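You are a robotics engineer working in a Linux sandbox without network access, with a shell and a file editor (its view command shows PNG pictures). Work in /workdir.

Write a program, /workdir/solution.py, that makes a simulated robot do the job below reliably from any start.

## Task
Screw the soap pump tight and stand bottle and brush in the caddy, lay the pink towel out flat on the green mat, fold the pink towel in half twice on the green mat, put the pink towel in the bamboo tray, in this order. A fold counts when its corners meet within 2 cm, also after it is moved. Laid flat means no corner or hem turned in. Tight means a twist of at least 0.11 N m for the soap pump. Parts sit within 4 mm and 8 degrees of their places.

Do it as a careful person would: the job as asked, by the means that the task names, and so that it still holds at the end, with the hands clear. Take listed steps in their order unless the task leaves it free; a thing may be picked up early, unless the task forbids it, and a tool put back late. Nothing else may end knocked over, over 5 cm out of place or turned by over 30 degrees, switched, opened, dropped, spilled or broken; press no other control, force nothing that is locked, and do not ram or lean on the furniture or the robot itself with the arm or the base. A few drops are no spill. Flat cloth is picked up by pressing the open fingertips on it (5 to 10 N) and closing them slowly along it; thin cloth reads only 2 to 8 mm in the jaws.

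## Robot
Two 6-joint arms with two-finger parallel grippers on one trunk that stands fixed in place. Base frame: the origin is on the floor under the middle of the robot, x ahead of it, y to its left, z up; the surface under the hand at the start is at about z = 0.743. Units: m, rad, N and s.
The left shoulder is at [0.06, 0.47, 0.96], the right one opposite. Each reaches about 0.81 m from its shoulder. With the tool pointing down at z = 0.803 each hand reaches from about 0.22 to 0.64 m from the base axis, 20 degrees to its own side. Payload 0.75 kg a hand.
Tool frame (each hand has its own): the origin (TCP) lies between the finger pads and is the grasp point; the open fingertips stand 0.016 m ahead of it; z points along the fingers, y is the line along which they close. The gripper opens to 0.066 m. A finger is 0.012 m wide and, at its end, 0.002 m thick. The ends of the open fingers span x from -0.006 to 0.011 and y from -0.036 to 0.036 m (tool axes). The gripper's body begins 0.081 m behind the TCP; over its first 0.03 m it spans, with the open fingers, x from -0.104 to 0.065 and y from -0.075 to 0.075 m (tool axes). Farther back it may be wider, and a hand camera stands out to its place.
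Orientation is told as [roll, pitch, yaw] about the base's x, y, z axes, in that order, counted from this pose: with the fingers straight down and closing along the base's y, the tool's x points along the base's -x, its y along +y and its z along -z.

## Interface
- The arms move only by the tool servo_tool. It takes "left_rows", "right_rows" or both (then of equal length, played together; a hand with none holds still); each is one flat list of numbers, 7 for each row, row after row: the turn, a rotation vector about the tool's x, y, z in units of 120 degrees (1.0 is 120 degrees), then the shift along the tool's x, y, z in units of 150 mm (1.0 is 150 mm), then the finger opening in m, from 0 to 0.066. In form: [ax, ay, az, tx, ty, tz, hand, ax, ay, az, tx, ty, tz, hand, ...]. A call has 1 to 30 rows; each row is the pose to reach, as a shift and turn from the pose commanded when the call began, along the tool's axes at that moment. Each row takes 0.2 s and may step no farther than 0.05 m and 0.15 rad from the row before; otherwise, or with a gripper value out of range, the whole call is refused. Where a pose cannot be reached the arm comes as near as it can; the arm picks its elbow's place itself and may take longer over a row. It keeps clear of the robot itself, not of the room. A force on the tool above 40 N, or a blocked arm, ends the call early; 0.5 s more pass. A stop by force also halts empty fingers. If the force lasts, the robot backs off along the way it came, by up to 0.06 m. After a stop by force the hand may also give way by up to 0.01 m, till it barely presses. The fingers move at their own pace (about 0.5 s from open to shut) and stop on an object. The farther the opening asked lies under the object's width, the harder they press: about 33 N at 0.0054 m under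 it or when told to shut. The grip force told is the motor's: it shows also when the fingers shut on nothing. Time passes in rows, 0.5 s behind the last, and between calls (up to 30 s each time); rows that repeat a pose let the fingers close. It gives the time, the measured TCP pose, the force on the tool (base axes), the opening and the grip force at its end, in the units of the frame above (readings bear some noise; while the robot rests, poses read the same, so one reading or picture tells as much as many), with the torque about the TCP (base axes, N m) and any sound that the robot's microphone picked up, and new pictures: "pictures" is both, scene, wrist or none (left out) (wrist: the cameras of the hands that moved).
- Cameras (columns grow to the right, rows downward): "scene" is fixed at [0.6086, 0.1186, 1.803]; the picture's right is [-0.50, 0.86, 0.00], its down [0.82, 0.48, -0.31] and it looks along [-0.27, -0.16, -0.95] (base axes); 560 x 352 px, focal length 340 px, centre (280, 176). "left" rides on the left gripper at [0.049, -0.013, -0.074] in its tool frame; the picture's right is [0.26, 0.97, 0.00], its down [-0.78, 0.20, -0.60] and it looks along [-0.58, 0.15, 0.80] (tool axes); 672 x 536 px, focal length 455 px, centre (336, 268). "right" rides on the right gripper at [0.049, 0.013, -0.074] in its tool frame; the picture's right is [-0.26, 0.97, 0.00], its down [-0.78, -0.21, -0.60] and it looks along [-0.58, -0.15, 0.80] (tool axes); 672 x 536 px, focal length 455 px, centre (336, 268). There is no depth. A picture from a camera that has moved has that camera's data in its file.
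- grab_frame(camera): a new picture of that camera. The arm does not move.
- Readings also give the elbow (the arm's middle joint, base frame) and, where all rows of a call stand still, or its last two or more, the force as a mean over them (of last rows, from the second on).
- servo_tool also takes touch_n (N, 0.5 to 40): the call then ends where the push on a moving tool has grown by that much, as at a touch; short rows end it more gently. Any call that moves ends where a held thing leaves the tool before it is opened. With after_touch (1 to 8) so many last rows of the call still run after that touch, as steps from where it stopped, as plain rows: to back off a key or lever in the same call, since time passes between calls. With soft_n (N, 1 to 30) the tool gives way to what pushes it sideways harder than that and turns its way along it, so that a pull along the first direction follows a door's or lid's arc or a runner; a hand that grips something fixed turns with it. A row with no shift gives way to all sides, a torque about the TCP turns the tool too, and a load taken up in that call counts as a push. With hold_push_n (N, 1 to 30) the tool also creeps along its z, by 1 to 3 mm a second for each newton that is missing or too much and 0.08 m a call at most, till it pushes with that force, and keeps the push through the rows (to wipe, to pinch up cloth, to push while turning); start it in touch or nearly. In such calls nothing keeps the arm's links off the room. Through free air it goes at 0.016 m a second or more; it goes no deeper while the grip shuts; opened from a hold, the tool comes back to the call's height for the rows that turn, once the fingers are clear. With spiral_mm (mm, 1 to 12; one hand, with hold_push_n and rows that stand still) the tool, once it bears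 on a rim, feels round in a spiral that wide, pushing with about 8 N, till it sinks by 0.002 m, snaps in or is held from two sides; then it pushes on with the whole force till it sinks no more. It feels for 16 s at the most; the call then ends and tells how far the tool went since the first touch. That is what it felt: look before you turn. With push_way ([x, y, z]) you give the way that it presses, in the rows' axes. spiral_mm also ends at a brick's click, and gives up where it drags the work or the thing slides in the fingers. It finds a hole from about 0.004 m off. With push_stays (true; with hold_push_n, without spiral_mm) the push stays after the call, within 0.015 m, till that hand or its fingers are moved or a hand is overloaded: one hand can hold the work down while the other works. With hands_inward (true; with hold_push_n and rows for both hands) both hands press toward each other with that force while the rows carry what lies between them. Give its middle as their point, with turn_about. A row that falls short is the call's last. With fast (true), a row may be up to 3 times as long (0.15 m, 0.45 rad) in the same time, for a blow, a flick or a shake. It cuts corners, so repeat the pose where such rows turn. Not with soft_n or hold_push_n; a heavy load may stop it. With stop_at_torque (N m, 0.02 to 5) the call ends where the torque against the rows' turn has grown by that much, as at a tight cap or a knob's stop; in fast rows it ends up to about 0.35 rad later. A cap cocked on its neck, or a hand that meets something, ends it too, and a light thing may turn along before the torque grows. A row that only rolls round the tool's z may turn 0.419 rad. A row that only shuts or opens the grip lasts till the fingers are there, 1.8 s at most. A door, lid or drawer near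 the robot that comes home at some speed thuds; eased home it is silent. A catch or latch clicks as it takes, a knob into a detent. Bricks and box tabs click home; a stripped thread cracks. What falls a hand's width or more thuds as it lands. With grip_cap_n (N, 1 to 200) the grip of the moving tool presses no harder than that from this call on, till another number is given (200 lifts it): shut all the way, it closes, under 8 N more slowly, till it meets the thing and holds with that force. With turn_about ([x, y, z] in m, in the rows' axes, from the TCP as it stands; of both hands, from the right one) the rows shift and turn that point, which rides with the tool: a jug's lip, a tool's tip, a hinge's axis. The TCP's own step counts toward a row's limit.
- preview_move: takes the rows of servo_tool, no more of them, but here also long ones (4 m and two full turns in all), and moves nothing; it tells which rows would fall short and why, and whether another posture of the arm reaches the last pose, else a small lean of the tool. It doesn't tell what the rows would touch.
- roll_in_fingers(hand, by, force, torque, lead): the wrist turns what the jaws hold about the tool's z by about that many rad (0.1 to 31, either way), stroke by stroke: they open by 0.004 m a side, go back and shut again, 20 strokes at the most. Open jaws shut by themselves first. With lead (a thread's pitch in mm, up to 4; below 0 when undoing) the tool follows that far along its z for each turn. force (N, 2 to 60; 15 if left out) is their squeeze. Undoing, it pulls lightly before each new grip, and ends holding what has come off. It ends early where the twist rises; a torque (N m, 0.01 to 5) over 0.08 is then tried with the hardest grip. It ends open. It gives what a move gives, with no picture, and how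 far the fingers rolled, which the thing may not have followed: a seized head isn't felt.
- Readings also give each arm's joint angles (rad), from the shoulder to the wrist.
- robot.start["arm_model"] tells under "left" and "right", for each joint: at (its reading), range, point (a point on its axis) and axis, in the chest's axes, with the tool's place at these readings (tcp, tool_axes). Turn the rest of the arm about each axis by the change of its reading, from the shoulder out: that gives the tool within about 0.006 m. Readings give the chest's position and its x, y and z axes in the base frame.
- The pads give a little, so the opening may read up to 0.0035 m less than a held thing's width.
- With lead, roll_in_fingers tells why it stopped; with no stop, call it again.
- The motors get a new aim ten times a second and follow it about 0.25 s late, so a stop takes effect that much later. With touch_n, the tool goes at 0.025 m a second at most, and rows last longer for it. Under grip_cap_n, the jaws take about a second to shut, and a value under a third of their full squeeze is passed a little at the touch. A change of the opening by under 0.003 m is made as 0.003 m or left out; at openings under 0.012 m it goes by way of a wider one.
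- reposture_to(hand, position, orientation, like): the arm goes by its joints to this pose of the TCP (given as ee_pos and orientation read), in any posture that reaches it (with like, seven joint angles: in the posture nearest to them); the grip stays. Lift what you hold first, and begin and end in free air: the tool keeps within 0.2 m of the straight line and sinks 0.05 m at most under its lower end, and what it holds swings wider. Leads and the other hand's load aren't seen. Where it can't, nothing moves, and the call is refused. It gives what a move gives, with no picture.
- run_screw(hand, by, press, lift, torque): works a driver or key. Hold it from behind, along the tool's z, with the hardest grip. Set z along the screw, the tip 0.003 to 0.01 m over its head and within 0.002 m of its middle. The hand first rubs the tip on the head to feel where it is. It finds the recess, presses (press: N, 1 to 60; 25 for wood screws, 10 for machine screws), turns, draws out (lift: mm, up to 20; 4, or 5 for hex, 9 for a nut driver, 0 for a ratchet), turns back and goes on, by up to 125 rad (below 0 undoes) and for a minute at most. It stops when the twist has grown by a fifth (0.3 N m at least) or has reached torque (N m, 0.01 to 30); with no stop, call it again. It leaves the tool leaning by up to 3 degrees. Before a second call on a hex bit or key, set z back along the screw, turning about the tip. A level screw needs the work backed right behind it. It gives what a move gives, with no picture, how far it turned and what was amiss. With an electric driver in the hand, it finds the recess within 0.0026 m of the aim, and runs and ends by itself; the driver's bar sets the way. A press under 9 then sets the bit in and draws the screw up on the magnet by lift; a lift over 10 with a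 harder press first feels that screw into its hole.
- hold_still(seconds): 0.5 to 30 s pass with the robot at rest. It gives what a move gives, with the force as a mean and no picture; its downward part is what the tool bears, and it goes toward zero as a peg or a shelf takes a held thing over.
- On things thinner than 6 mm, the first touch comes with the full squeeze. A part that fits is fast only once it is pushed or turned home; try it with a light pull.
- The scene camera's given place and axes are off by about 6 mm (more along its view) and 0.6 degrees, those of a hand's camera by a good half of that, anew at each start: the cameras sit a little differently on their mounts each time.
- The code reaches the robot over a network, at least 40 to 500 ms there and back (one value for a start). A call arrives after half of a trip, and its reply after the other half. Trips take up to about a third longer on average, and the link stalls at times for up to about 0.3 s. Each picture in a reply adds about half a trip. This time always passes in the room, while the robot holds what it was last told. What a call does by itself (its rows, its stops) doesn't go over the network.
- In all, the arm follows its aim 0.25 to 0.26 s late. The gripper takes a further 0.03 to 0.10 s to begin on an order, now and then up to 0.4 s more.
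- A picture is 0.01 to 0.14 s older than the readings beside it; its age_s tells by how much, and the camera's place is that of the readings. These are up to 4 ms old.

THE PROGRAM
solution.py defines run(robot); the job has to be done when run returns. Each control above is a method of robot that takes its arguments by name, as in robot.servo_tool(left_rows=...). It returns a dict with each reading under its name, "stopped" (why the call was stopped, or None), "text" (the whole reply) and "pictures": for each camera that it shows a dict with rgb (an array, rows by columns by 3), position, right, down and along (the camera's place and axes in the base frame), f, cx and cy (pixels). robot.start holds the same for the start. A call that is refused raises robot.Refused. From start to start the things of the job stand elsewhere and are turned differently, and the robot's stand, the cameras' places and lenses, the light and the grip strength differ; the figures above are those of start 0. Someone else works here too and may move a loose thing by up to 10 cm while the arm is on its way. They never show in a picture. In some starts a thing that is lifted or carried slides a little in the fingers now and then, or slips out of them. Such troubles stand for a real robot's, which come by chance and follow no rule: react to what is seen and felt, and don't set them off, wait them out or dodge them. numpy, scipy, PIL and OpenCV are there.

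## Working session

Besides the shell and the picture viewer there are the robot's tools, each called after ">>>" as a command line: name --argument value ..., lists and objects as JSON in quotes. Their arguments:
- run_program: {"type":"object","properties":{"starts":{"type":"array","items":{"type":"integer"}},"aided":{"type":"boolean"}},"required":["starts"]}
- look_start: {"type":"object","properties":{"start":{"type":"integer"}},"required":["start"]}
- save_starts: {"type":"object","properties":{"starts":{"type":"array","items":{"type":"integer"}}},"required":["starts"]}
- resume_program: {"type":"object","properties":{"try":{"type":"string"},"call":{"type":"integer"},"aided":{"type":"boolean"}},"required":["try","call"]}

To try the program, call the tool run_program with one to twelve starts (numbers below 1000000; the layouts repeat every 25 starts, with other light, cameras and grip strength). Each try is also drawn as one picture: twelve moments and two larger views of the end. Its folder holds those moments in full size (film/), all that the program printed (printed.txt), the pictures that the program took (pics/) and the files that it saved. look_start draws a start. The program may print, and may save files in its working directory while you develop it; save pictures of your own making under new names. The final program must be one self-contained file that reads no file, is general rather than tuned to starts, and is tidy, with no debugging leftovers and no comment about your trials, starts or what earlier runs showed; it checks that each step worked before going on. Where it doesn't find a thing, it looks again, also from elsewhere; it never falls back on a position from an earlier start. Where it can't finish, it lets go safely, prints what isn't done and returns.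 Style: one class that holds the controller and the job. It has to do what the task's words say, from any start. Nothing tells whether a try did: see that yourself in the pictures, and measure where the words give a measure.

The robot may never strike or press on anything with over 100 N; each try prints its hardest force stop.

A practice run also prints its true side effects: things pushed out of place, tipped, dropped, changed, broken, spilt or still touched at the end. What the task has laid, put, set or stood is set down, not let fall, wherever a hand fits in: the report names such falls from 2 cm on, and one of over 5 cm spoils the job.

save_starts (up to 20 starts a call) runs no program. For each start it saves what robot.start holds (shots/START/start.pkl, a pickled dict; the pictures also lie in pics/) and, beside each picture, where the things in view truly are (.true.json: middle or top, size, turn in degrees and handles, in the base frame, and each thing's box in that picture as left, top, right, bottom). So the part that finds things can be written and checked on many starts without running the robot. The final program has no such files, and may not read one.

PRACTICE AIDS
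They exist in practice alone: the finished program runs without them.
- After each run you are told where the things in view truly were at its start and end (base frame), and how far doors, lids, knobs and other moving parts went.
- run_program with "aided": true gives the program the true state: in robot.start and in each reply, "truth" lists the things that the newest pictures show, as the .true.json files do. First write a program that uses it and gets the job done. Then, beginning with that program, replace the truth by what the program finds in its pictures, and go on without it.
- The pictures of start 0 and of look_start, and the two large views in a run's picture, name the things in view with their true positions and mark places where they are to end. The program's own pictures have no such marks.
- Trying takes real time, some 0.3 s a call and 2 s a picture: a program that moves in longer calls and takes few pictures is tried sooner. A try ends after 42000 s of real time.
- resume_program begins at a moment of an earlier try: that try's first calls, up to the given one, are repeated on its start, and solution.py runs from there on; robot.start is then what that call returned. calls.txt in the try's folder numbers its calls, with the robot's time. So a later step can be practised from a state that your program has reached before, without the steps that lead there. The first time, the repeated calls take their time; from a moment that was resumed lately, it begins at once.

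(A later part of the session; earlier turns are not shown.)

```bash
cd /workdir; cat > /tmp/g1.py <<'E'
import re,glob,sys,ast,numpy as np
f=lambda a:str(np.int32(np.round(a)).tolist()).replace(' ','')
def marks(r):
    out=[]
    for l in open(r+'/log.txt'):
        m=re.match(r'\[ *([\d.]+)\] (\S+) ?(.*)',l)
        if not m: continue
        if m[2].startswith('@'):
            C,T,W=ast.literal_eval(m[3]); out.append((m[2][1:],float(m[1]),np.array(C),{h:np.array(t) for h,t in T.items()},W))
        else: out.append((m[2],float(m[1]),m[3]))
    return out
if __name__=='__main__':
  for r in sorted(glob.glob('/workdir/runs/%s_*'%sys.argv[1])):
    M=marks(r); order=None
    for i,m in enumerate(M):
        if m[0]=='order': order=ast.literal_eval(m[2])
        if m[0]=='shift' and m[2].startswith('2'):
            chk=[x for x in M[:i] if x[0]=='check'][-1]; seq=[]
            for x in M[i:]:
                if x[0] in('shut','lifted','over','pinned','opened','check'): seq.append(x)
                if x[0]=='check': break
            if len(seq)<6: continue
            sh=ast.literal_eval(m[2][m[2].index('{'):]); print(r[-3:],m[2][2:m[2].index('{')])
            for h,t,b in (('left',2,3),('right',1,0)):
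                C0=chk[2][order]; s=''
                for x in seq:
                    C=x[2][order]
                    s+=' %s T%s B%s'%(x[0][:3],f(np.r_[(C[t]-C0[t])[:2],C[t,2]-743]),f(np.r_[(C[b]-C0[b])[:2],C[b,2]-743])) if x[0] in('shut','over','opened','check') else ''
                print('   ',h[0],'want',f(sh[h]),'z0',f(C0[[t,b],2]-743),'w',seq[1][4][h],s)
E
python3 /tmp/g1.py 024
```

```text
107 (0.6, 0) (0.046, 0.065, 0.022, 1.0, (0.045, 0.06)) 
    l want [-24,-7] z0 [19,6] w 4.7  shu T[20,-13,38] B[23,-6,7] ove T[-5,-22,51] B[1,-10,19] ope T[-28,-11,15] B[-23,-9,3] che T[-29,-10,12] B[-23,-9,5]
    r want [-15,-14] z0 [13,3] w 7.3  shu T[16,2,17] B[9,8,3] ove T[0,-10,28] B[-2,-6,3] ope T[-19,-16,11] B[-26,-6,3] che T[-18,-15,13] B[-26,-6,3]
107 (0.6, 0) (0.046, 0.065, 0.022, 1.0, (0.045, 0.06)) 
    l want [-18,-6] z0 [12,5] w 6.5  shu T[38,-6,36] B[29,-11,3] ove T[18,-12,50] B[16,-13,7] ope T[18,-12,35] B[12,-14,3] che T[1,-6,12] B[1,-9,6]
    r want [-23,-5] z0 [13,3] w 10.7  shu T[29,10,28] B[32,11,3] ove T[6,5,38] B[23,1,2] ope T[6,7,28] B[12,3,3] che T[2,-4,16] B[0,-1,3]
107 (0.6, 0) (0.046, 0.065, 0.022, 1.0, (0.045, 0.06)) 
    l want [-18,-9] z0 [12,6] w 6.2  shu T[36,-6,37] B[34,-7,3] ove T[17,-17,50] B[20,-17,6] ope T[7,-18,33] B[11,-15,3] che T[-9,-12,16] B[-4,-13,3]
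    r want [-25,-2] z0 [16,3] w 8.8  shu T[28,6,25] B[36,8,3] ove T[1,2,36] B[24,4,2] ope T[-4,3,22] B[3,6,3] che T[-14,4,13] B[-9,6,3]
107 (0.6, 0) (0.046, 0.065, 0.022, 1.0, (0.045, 0.06)) 
    l want [-13,-10] z0 [16,3] w 6.5  shu T[16,-4,16] B[13,-5,3] ove T[1,-13,28] B[2,-15,3] ope T[-18,-14,17] B[-12,-17,3] che T[-16,-13,16] B[-15,-18,3]
    r want [-20,0] z0 [13,3] w 7.5  shu T[11,3,15] B[13,2,3] ove T[-10,3,24] B[9,1,2] ope T[-25,3,20] B[-5,8,1] che T[-26,3,17] B[-12,8,3]
108 (1.0, 0) (0.056, 0.055, 0.022, 1.0, (0.045, 0.06)) 
    l want [-24,-8] z0 [18,3] w 7.6  shu T[45,-7,48] B[46,-8,4] ove T[21,-16,61] B[23,-16,8] ope T[-21,-15,12] B[-17,-16,3] che T[-23,-16,13] B[-17,-16,7]
    r want [-19,-8] z0 [21,3] w 7.0  shu T[31,4,21] B[32,11,4] ove T[11,-4,33] B[19,9,3] ope T[-13,-6,17] B[-20,14,11] che T[-14,-4,11] B[-20,9,6]
108 (1.0, 0) (0.056, 0.055, 0.022, 1.0, (0.045, 0.06)) 
    l want [-18,-8] z0 [13,7] w 7.4  shu T[47,-1,47] B[40,-6,4] ove T[29,-11,60] B[23,-12,10] ope T[-15,-14,11] B[-18,-13,3] che T[-17,-14,10] B[-17,-13,9]
    r want [-25,5] z0 [11,6] w 6.5  shu T[33,0,23] B[34,11,3] ove T[7,4,34] B[10,15,3] ope T[-24,12,13] B[-28,11,9] che T[-26,13,9] B[-26,9,7]
108 (1.0, 0) (0.056, 0.055, 0.022, 1.0, (0.045, 0.06)) 
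    l want [-18,-7] z0 [10,9] w 8.3  shu T[37,-4,14] B[40,-4,3] ove T[17,-11,28] B[27,-10,7] ope T[18,-13,14] B[24,-10,3] che T[1,-12,11] B[5,-7,3]
    r want [-25,1] z0 [9,7] w 8.3  shu T[37,2,14] B[38,11,3] ove T[11,0,25] B[15,9,3] ope T[13,4,13] B[13,11,3] che T[0,0,9] B[-5,2,6]
108 (1.0, 0) (0.056, 0.055, 0.022, 1.0, (0.045, 0.06)) 
    l want [-14,-2] z0 [11,3] w 7.4  shu T[36,-3,25] B[37,-10,3] ove T[20,-4,38] B[28,-8,4] ope T[22,-7,25] B[25,-12,3] che T[2,-5,11] B[4,-8,7]
    r want [-30,3] z0 [9,6] w 7.9  shu T[38,1,12] B[41,5,3] ove T[8,4,23] B[16,6,3] ope T[6,4,12] B[10,8,3] che T[-29,5,9] B[-25,16,5]
109 (0, 0) (0.056, 0.055, 0.022, 1.0, (0.045, 0.06)) 
    l want [-12,-7] z0 [14,3] w 6.8  shu T[42,-4,22] B[40,-5,3] ove T[32,-11,35] B[40,-8,7] ope T[-1,-10,21] B[35,-5,3] che T[-1,-10,21] B[35,-5,3]
    r want [-10,-3] z0 [17,3] w 7.2  shu T[35,5,20] B[32,7,3] ove T[27,2,32] B[30,1,4] ope T[3,2,29] B[30,1,3] che T[6,2,31] B[30,1,3]
109 (0, 0) (0.056, 0.055, 0.022, 1.0, (0.045, 0.06)) 
    l want [24,-2] z0 [21,3] w 7.2  shu T[36,-8,36] B[6,-9,5] ove T[59,-10,48] B[31,-10,17] ope T[18,-6,15] B[17,-5,3] che T[16,-4,10] B[21,-4,3]
    r want [14,-4] z0 [31,3] w 7.2  shu T[38,3,35] B[24,3,5] ove T[53,-1,48] B[38,-1,17] ope T[9,0,15] B[26,-4,3] che T[9,0,15] B[26,-4,3]
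109 (0, 0) (0.056, 0.055, 0.022, 1.0, (0.045, 0.06)) 
    l want [29,-2] z0 [10,3] w 7.6  shu T[29,-11,24] B[-7,-15,11] ove T[62,-13,34] B[29,-16,15] ope T[27,-11,7] B[31,-13,3] che T[31,-8,8] B[31,-11,3]
    r want [31,-8] z0 [15,3] w 7.2  shu T[33,3,25] B[3,5,4] ove T[64,-5,36] B[33,-2,15] ope T[29,-3,25] B[23,2,3] che T[34,-4,32] B[23,2,3]
109 (0, 0) (0.056, 0.055, 0.022, 1.0, (0.045, 0.06)) 
    l want [29,-5] z0 [8,3] w 7.6  shu T[33,-10,15] B[2,-4,2] ove T[63,-17,26] B[38,-15,9] ope T[34,-15,3] B[44,-13,5] che T[35,-14,3] B[44,-13,6]
    r want [20,-2] z0 [32,3] w 7.2  shu T[42,-1,44] B[21,3,7] ove T[62,-4,57] B[41,0,19] ope T[22,5,36] B[9,1,3] che T[54,-8,31] B[7,0,3]
110 (0.6, 0) (0.056, 0.055, 0.022, 1.0, (0.045, 0.06)) 
    l want [-18,-14] z0 [12,3] w 7.6  shu T[39,-5,19] B[33,-5,3] ove T[19,-19,32] B[39,-19,3] ope T[-5,-21,20] B[24,-20,3] che T[-10,-19,18] B[24,-20,3]
    r want [-7,-7] z0 [19,3] w 7.6  shu T[41,11,48] B[30,7,3] ove T[35,5,63] B[32,-2,3] ope T[-1,0,15] B[-1,0,5] che T[-2,1,11] B[-1,0,5]
110 (0.6, 0) (0.056, 0.055, 0.022, 1.0, (0.045, 0.06)) 
    l want [16,-15] z0 [18,3] w 8.3  shu T[38,-7,27] B[26,-3,3] ove T[53,-21,41] B[42,-16,16] ope T[21,-23,17] B[35,-15,3] che T[15,-18,8] B[34,-12,3]
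    r want [-6,-8] z0 [11,5] w 7.9  shu T[50,2,48] B[31,14,3] ove T[39,-6,61] B[25,8,16] ope T[-2,-8,21] B[-1,0,3] che T[-4,-7,17] B[-1,0,3]
110 (0.6, 0) (0.056, 0.055, 0.022, 1.0, (0.045, 0.06)) 
    l want [35,-9] z0 [8,3] w 10.4  shu T[33,0,19] B[4,-3,4] ove T[65,-8,31] B[38,-11,17] ope T[41,-5,11] B[35,-11,5] che T[38,10,3] B[36,-6,7]
    r want [-3,-1] z0 [17,3] w 7.9  shu T[42,0,47] B[32,8,6] ove T[38,-1,62] B[27,5,19] ope T[6,-1,24] B[7,3,3] che T[2,0,21] B[5,4,3]
110 (0.6, 0) (0.056, 0.055, 0.022, 1.0, (0.045, 0.06)) 
    l want [33,-25] z0 [3,7] w 7.9  shu T[34,1,19] B[7,2,2] ove T[67,-24,31] B[41,-23,16] ope T[54,-27,46] B[26,-22,16] che T[21,10,18] B[2,3,15]
    r want [0,3] z0 [21,3] w 7.9  shu T[42,5,49] B[40,3,10] ove T[41,8,63] B[39,6,24] ope T[10,7,36] B[8,4,5] che T[10,6,35] B[8,3,5]
111 (1.0, 0) (0.046, 0.065, 0.022, 1.0, (0.045, 0.06)) 
    l want [-17,-15] z0 [15,3] w 6.5  shu T[39,-6,37] B[35,-3,3] ove T[20,-21,48] B[20,-19,6] ope T[-5,-19,23] B[-7,-19,3] che T[-8,-17,22] B[-10,-20,3]
    r want [-3,-6] z0 [16,3] w 6.5  shu T[36,6,36] B[23,9,4] ove T[30,-2,48] B[23,-3,16] ope T[20,-2,32] B[22,-1,3] che T[6,-3,23] B[6,-5,4]
111 (1.0, 0) (0.046, 0.065, 0.022, 1.0, (0.045, 0.06)) 
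    l want [-19,-18] z0 [22,3] w 6.3  shu T[42,-7,39] B[41,-6,2] ove T[21,-24,47] B[25,-23,3] ope T[1,-31,39] B[8,-27,3] che T[-7,-24,38] B[2,-27,3]
    r want [-3,-8] z0 [23,4] w 6.1  shu T[33,2,36] B[27,5,5] ove T[30,-5,48] B[26,-5,18] ope T[9,-10,19] B[-6,-5,3] che T[-2,-2,14] B[-7,-6,3]
111 (1.0, 0) (0.046, 0.065, 0.022, 1.0, (0.045, 0.06)) 
    l want [-10,-21] z0 [38,3] w 7.0  shu T[39,-12,51] B[44,2,5] ove T[27,-32,60] B[31,-18,13] ope T[-3,-39,43] B[24,-18,3] che T[-15,-26,28] B[22,-16,3]
    r want [-8,-12] z0 [14,3] w 7.8  shu T[25,6,24] B[17,17,15] ove T[16,-12,29] B[3,5,4] ope T[-5,-7,9] B[-11,2,3] che T[-4,-7,10] B[-6,-5,5]
111 (1.0, 0) (0.046, 0.065, 0.022, 1.0, (0.045, 0.06)) 
    l want [27,-11] z0 [28,3] w 6.3  shu T[33,-8,43] B[6,3,3] ove T[57,-20,51] B[27,-13,2] ope T[39,-25,39] B[7,-15,6] che T[25,-11,37] B[-5,-13,3]
    r want [-10,-10] z0 [10,5] w 8.4  shu T[29,3,18] B[21,11,3] ove T[19,-7,30] B[15,4,4] ope T[-5,-7,14] B[-4,-11,3] che T[-6,-2,12] B[-4,-11,3]
112 (0, 0) (0.046, 0.065, 0.022, 1.0, (0.045, 0.06)) 
    l want [-12,-7] z0 [15,3] w 7.0  shu T[35,-6,22] B[35,-7,3] ove T[25,-13,29] B[27,-14,7] ope T[2,-16,38] B[18,-14,3] che T[6,-14,39] B[18,-14,3]
    r want [-11,-2] z0 [12,3] w 3.9  shu T[30,7,16] B[-1,1,3] ove T[18,6,29] B[-6,10,3] ope T[-14,17,9] B[-6,10,3] che T[-14,17,9] B[-6,10,3]
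112 (0, 0) (0.046, 0.065, 0.022, 1.0, (0.045, 0.06)) 
    l want [0,-7] z0 [39,3] w 7.0  shu T[32,-5,50] B[28,-3,5] ove T[31,-14,63] B[28,-9,16] ope T[2,-6,39] B[10,-3,3] che T[2,-6,39] B[10,-3,3]
    r want [-3,-9] z0 [9,3] w 7.3  shu T[29,5,21] B[20,14,3] ove T[28,-3,35] B[21,2,13] ope T[7,-10,14] B[2,-7,3] che T[7,-10,14] B[2,-7,3]
112 (0, 0) (0.046, 0.065, 0.022, 1.0, (0.045, 0.06)) 
    l want [8,-4] z0 [39,3] w 7.0  shu T[31,-10,52] B[11,-11,8] ove T[38,-14,65] B[23,-10,20] ope T[8,-5,41] B[8,-2,3] che T[8,-5,41] B[8,-2,3]
    r want [-8,-6] z0 [14,3] w 6.5  shu T[33,13,27] B[33,12,7] ove T[21,5,37] B[22,3,18] ope T[-8,-2,15] B[-7,-4,5] che T[-8,-2,15] B[-7,-4,5]
112 (0, 0) (0.046, 0.065, 0.022, 1.0, (0.045, 0.06)) 
    l want [8,-1] z0 [41,3] w 7.0  shu T[32,-2,50] B[15,-3,8] ove T[39,-3,61] B[21,-4,20] ope T[8,5,40] B[0,1,3] che T[8,5,40] B[0,1,3]
    r want [-7,-8] z0 [15,5] w 7.0  shu T[37,2,35] B[24,17,3] ove T[28,-7,48] B[19,6,15] ope T[-10,0,23] B[-10,0,17] che T[-13,0,12] B[-13,0,3]
113 (0.6, 0) (0.046, 0.065, 0.022, 1.0, (0.045, 0.06)) 
    l want [-12,-10] z0 [19,5] w 6.7  shu T[33,-6,41] B[29,-8,16] ove T[21,-17,51] B[18,-18,24] ope T[-14,-21,14] B[-11,-15,5] che T[-13,-18,14] B[-10,-15,7]
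    r want [-7,-3] z0 [17,3] w 2.7  shu T[38,7,37] B[6,4,3] ove T[31,3,49] B[4,13,3] ope T[5,-1,16] B[0,13,3] che T[5,-1,11] B[0,13,3]
113 (0.6, 0) (0.046, 0.065, 0.022, 1.0, (0.045, 0.06)) 
    l want [-9,-7] z0 [14,7] w 6.5  shu T[37,-1,34] B[34,-7,4] ove T[26,-8,47] B[26,-13,14] ope T[-3,-10,29] B[-3,-9,9] che T[-7,-8,19] B[-11,-14,4]
    r want [-12,11] z0 [11,3] w 6.7  shu T[38,7,33] B[34,11,2] ove T[22,18,45] B[27,25,4] ope T[11,27,31] B[18,17,3] che T[1,19,26] B[1,14,4]
113 (0.6, 0) (0.046, 0.065, 0.022, 1.0, (0.045, 0.06)) 
    l want [-13,-13] z0 [19,4] w 6.5  shu T[35,-6,39] B[25,-3,4] ove T[19,-18,56] B[15,-12,9] ope T[-16,-28,15] B[-13,-17,4] che T[-16,-26,15] B[-13,-20,7]
    r want [-12,6] z0 [26,4] w 7.3  shu T[35,9,38] B[26,5,5] ove T[22,16,51] B[14,12,12] ope T[-17,12,23] B[-19,11,3] che T[-14,7,23] B[-17,12,6]
114 (1.0, 0) (0.056, 0.055, 0.022, 1.0, (0.045, 0.06)) 
    l want [-22,-4] z0 [16,3] w 7.0  shu T[40,-4,17] B[35,-5,3] ove T[17,-7,29] B[48,-7,3] ope T[-7,-9,21] B[32,-8,3] che T[-14,-10,19] B[32,-8,3]
    r want [-15,-10] z0 [17,3] w 6.4  shu T[45,4,40] B[34,8,3] ove T[24,-8,48] B[33,-4,3] ope T[5,-5,46] B[30,-2,3] che T[9,-5,48] B[29,-2,3]
114 (1.0, 0) (0.056, 0.055, 0.022, 1.0, (0.045, 0.06)) 
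    l want [24,-2] z0 [19,3] w 10.2  shu T[34,-4,37] B[2,-8,3] ove T[56,-5,51] B[26,-9,16] ope T[42,0,32] B[33,-1,10] che T[31,-1,29] B[27,0,9]
    r want [5,-7] z0 [48,3] w 7.4  shu T[47,4,59] B[31,4,9] ove T[51,-2,71] B[38,-3,19] ope T[5,1,42] B[16,-3,3] che T[-6,0,23] B[20,-5,3]
114 (1.0, 0) (0.056, 0.055, 0.022, 1.0, (0.045, 0.06)) 
    l want [20,-1] z0 [29,9] w 8.3  shu T[43,-7,48] B[23,-10,25] ove T[67,-9,64] B[43,-11,38] ope T[15,-11,26] B[17,-8,18] che T[12,-11,26] B[13,-9,17]
    r want [31,-12] z0 [23,3] w 15.4  shu T[54,0,49] B[-1,12,3] ove T[84,-11,60] B[33,0,9] ope T[45,-16,30] B[28,-7,3] che T[44,-15,28] B[27,-7,3]
114 (1.0, 0) (0.056, 0.055, 0.022, 1.0, (0.045, 0.06)) 
    l want [21,1] z0 [26,17] w 8.6  shu T[41,1,47] B[16,-9,14] ove T[61,1,60] B[39,-7,26] ope T[29,-2,31] B[28,-3,15] che T[17,0,22] B[16,-4,16]
    r want [14,-4] z0 [28,3] w 10.2  shu T[40,1,25] B[32,10,10] ove T[54,-1,35] B[45,8,21] ope T[27,-5,27] B[28,0,16] che T[15,-2,20] B[18,1,15]
115 (0, 0) (0.056, 0.055, 0.022, 1.0, (0.045, 0.06)) 
    l want [-6,-4] z0 [9,3] w 7.4  shu T[33,-3,12] B[29,-5,3] ove T[29,-7,23] B[29,-8,6] ope T[-2,-7,15] B[19,-7,3] che T[-2,-7,16] B[19,-7,3]
    r want [-11,-3] z0 [14,3] w 6.7  shu T[38,4,12] B[35,4,3] ove T[27,1,25] B[34,-1,3] ope T[7,1,35] B[32,-1,3] che T[9,-1,33] B[30,-1,3]
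115 (0, 0) (0.056, 0.055, 0.022, 1.0, (0.045, 0.06)) 
    l want [15,-4] z0 [16,3] w 10.2  shu T[33,-4,24] B[16,-3,4] ove T[46,-6,36] B[30,-6,16] ope T[14,-5,22] B[-1,-4,3] che T[14,-5,22] B[-1,-4,3]
    r want [10,-3] z0 [33,3] w 6.7  shu T[37,4,40] B[28,3,5] ove T[47,1,52] B[40,-1,17] ope T[5,0,18] B[18,-5,3] che T[5,0,18] B[18,-5,3]
115 (0, 0) (0.056, 0.055, 0.022, 1.0, (0.045, 0.06)) 
    l want [0,-3] z0 [22,3] w 7.7  shu T[37,-3,29] B[37,-3,7] ove T[37,-6,41] B[38,-7,19] ope T[2,-6,24] B[3,-5,4] che T[2,-6,24] B[3,-5,4]
    r want [23,-8] z0 [18,3] w 8.3  shu T[39,4,40] B[8,8,6] ove T[60,-4,52] B[30,0,19] ope T[36,-10,26] B[22,-6,3] che T[36,-10,26] B[22,-6,3]
115 (0, 0) (0.056, 0.055, 0.022, 1.0, (0.045, 0.06)) 
    l want [1,-2] z0 [24,4] w 8.0  shu T[38,-7,37] B[30,-6,11] ove T[38,-8,48] B[35,-5,21] ope T[5,-7,30] B[9,-6,3] che T[5,-7,30] B[9,-6,3]
    r want [9,-4] z0 [26,3] w 8.3  shu T[37,8,13] B[28,4,2] ove T[43,3,22] B[66,6,3] ope T[14,-2,13] B[66,5,3] che T[14,-2,13] B[66,5,3]
116 (0.6, 0) (0.056, 0.055, 0.022, 1.0, (0.045, 0.06)) 
    l want [-22,0] z0 [16,5] w 10.3  shu T[41,-7,14] B[42,-3,5] ove T[20,-5,24] B[42,-2,3] ope T[-7,-4,26] B[41,-3,3] che T[-6,-5,29] B[41,-3,3]
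    r want [-25,-9] z0 [18,4] w 7.0  shu T[49,3,49] B[29,8,5] ove T[23,-5,62] B[31,-6,3] ope T[-19,-6,31] B[8,-9,3] che T[-19,-6,30] B[8,-9,3]
116 (0.6, 0) (0.056, 0.055, 0.022, 1.0, (0.045, 0.06)) 
    l want [25,2] z0 [29,3] w 8.3  shu T[36,-2,35] B[9,-8,4] ove T[61,0,49] B[34,-6,16] ope T[30,1,11] B[39,-5,3] che T[25,1,7] B[40,-5,3]
    r want [2,-12] z0 [30,3] w 8.5  shu T[44,3,49] B[34,4,8] ove T[46,-8,62] B[37,-9,22] ope T[17,-8,43] B[27,-4,3] che T[17,-7,43] B[27,-4,3]
116 (0.6, 0) (0.056, 0.055, 0.022, 1.0, (0.045, 0.06)) 
    l want [40,-4] z0 [7,3] w 8.7  shu T[32,-7,13] B[6,-8,3] ove T[72,-9,22] B[55,-15,12] ope T[46,-5,10] B[47,-14,13] che T[39,-3,7] B[43,-7,16]
    r want [12,-9] z0 [43,3] w 8.9  shu T[38,2,29] B[28,10,18] ove T[49,-6,43] B[40,1,31] ope T[12,-6,23] B[22,1,15] che T[8,-5,19] B[20,2,17]
116 (0.6, 0) (0.056, 0.055, 0.022, 1.0, (0.045, 0.06)) 
    l want [44,-8] z0 [7,16] w 11.8  shu T[37,-3,18] B[-2,-1,7] ove T[80,-11,25] B[42,-9,14] ope T[48,-13,29] B[29,-10,18] che T[41,-13,26] B[24,-7,22]
    r want [24,-2] z0 [19,17] w 9.5  shu T[39,3,22] B[21,2,19] ove T[61,0,35] B[44,0,32] ope T[35,-1,28] B[25,3,24] che T[27,1,22] B[19,2,22]
117 (1.0, 0) (0.046, 0.065, 0.022, 1.0, (0.045, 0.06)) 
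    l want [-9,-5] z0 [18,3] w 4.2  shu T[26,-4,35] B[2,-23,3] ove T[17,-8,48] B[34,-49,3] ope T[2,-10,31] B[26,-49,2] che T[-4,-9,32] B[25,-49,3]
    r want [-15,0] z0 [17,3] w 10.6  shu T[26,6,23] B[26,8,3] ove T[10,10,40] B[24,9,3] ope T[-16,13,10] B[-15,17,1] che T[-16,10,10] B[-14,10,3]
117 (1.0, 0) (0.046, 0.065, 0.022, 1.0, (0.045, 0.06)) 
    l want [20,-45] z0 [32,3] w 7.7  shu T[40,4,37] B[12,-1,2] ove T[59,-40,49] B[33,-45,14] ope T[31,-33,31] B[26,-45,11] che T[13,-34,21] B[20,-40,16]
    r want [-13,0] z0 [10,3] w 11.0  shu T[27,7,25] B[31,9,3] ove T[14,8,39] B[18,11,15] ope T[12,5,31] B[15,15,3] che T[0,4,32] B[10,15,3]
117 (1.0, 0) (0.046, 0.065, 0.022, 1.0, (0.045, 0.06)) 
    l want [27,-51] z0 [21,16] w 7.3  shu T[31,3,39] B[9,2,3] ove T[60,-47,53] B[38,-47,16] ope T[34,-56,42] B[32,-52,13] che T[-2,-58,19] B[24,-37,26]
    r want [-3,11] z0 [32,3] w 8.4  shu T[31,6,42] B[25,-4,4] ove T[27,16,54] B[21,6,16] ope T[8,18,40] B[5,9,3] che T[3,12,39] B[4,8,3]
117 (1.0, 0) (0.046, 0.065, 0.022, 1.0, (0.045, 0.06)) 
    l want [53,-30] z0 [19,26] w 2.9  shu T[18,-4,27] B[1,-2,14] ove T[70,-33,30] B[9,0,17] ope T[44,-33,36] B[-4,10,19] shu T[28,-58,33] B[-18,17,20] shu T[138,37,9] B[113,120,3] shu T[195,61,44] B[135,107,14] shu T[18,100,30] B[-76,122,3] shu T[185,100,13] B[129,132,21] shu T[13,96,21] B[-92,115,3] shu T[135,100,21] B[64,151,8]
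    r want [-2,7] z0 [39,3] w 6.8  shu T[33,5,49] B[25,-2,5] ove T[29,10,60] B[23,0,16] ope T[7,17,45] B[7,6,3] shu T[-10,8,35] B[-14,-2,8] shu T[156,-8,12] B[111,-15,5] shu T[179,-37,7] B[155,-28,4] shu T[218,35,8] B[-7,-29,3] shu T[274,-10,3] B[37,23,4] shu T[226,42,5] B[-2,-35,3] shu T[237,-5,6] B[1,17,3]
118 (0, 0) (0.046, 0.065, 0.022, 1.0, (0.045, 0.06)) 
    l want [-7,-10] z0 [22,3] w 6.5  shu T[36,-1,37] B[25,-5,3] ove T[25,-10,49] B[17,-15,14] ope T[-7,-9,19] B[-8,-8,3] che T[-7,-9,19] B[-8,-8,3]
    r want [-9,-6] z0 [16,5] w 6.5  shu T[36,11,35] B[35,11,7] ove T[26,7,48] B[26,5,19] ope T[1,6,28] B[8,2,9] che T[1,6,28] B[8,2,9]
118 (0, 0) (0.046, 0.065, 0.022, 1.0, (0.045, 0.06)) 
    l want [-8,-9] z0 [19,3] w 6.5  shu T[36,-4,36] B[32,-8,11] ove T[24,-13,49] B[22,-15,19] ope T[-6,-10,17] B[-8,-13,3] che T[-6,-10,17] B[-8,-13,3]
    r want [-2,-10] z0 [28,9] w 6.5  shu T[33,6,41] B[18,9,23] ove T[28,-5,53] B[15,-3,32] ope T[-7,-8,19] B[-10,-5,7] che T[-7,-8,19] B[-10,-5,7]
118 (0, 0) (0.046, 0.065, 0.022, 1.0, (0.045, 0.06)) 
    l want [-10,-12] z0 [17,3] w 7.1  shu T[35,-6,35] B[37,-5,5] ove T[23,-18,48] B[28,-17,18] ope T[-7,-13,20] B[-5,-14,3] che T[-7,-13,20] B[-5,-14,3]
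    r want [-5,-7] z0 [19,7] w 6.8  shu T[36,6,35] B[30,4,11] ove T[28,-1,46] B[26,-5,20] ope T[1,-1,19] B[1,-5,8] che T[1,-1,19] B[1,-5,8]
118 (0, 0) (0.046, 0.065, 0.022, 1.0, (0.045, 0.06)) 
    l want [-8,-13] z0 [20,3] w 7.1  shu T[31,-3,34] B[37,-5,5] ove T[23,-12,46] B[28,-15,17] ope T[-5,-14,18] B[-3,-17,3] che T[-5,-14,18] B[-3,-17,3]
    r want [-5,-11] z0 [19,8] w 6.5  shu T[38,3,38] B[31,2,10] ove T[30,-9,48] B[25,-9,21] ope T[2,-9,20] B[-3,-5,5] che T[2,-9,20] B[-3,-5,5]
```

```bash
cd /workdir; ls dev dev/src dev/exp; wc -l dev/src/*.py
```

```text
dev:
__pycache__
base.py
build.sh
cal
cal_poses.pkl
calib.py
cs
design.py
devbase.py
ed.py
exp
fing.py
gen_cal.py
kin.py
lib.py
m1.png
m2.png
mock.py
mont.py
old_towel.py
old_towel5.py
old_towel6.py
pk.py
src
t1.py
t2.py
t3.py
t4.py
t5.py

dev/exp:
cal.py
pin.py
pm1.py
pm2.py
pm3.py
tw1.py
tw2.py
tw3.py
tw4.py
tw5.py
tw6.py
tw7.py
tw8.py
tw9.py

dev/src:
a_head.py
b_things.py
c_cloth.py
j_motion.py
m_things.py
p_towel.py
   302 dev/src/a_head.py
   239 dev/src/b_things.py
   159 dev/src/c_cloth.py
   334 dev/src/j_motion.py
   456 dev/src/m_things.py
   474 dev/src/p_towel.py
  1964 total
```

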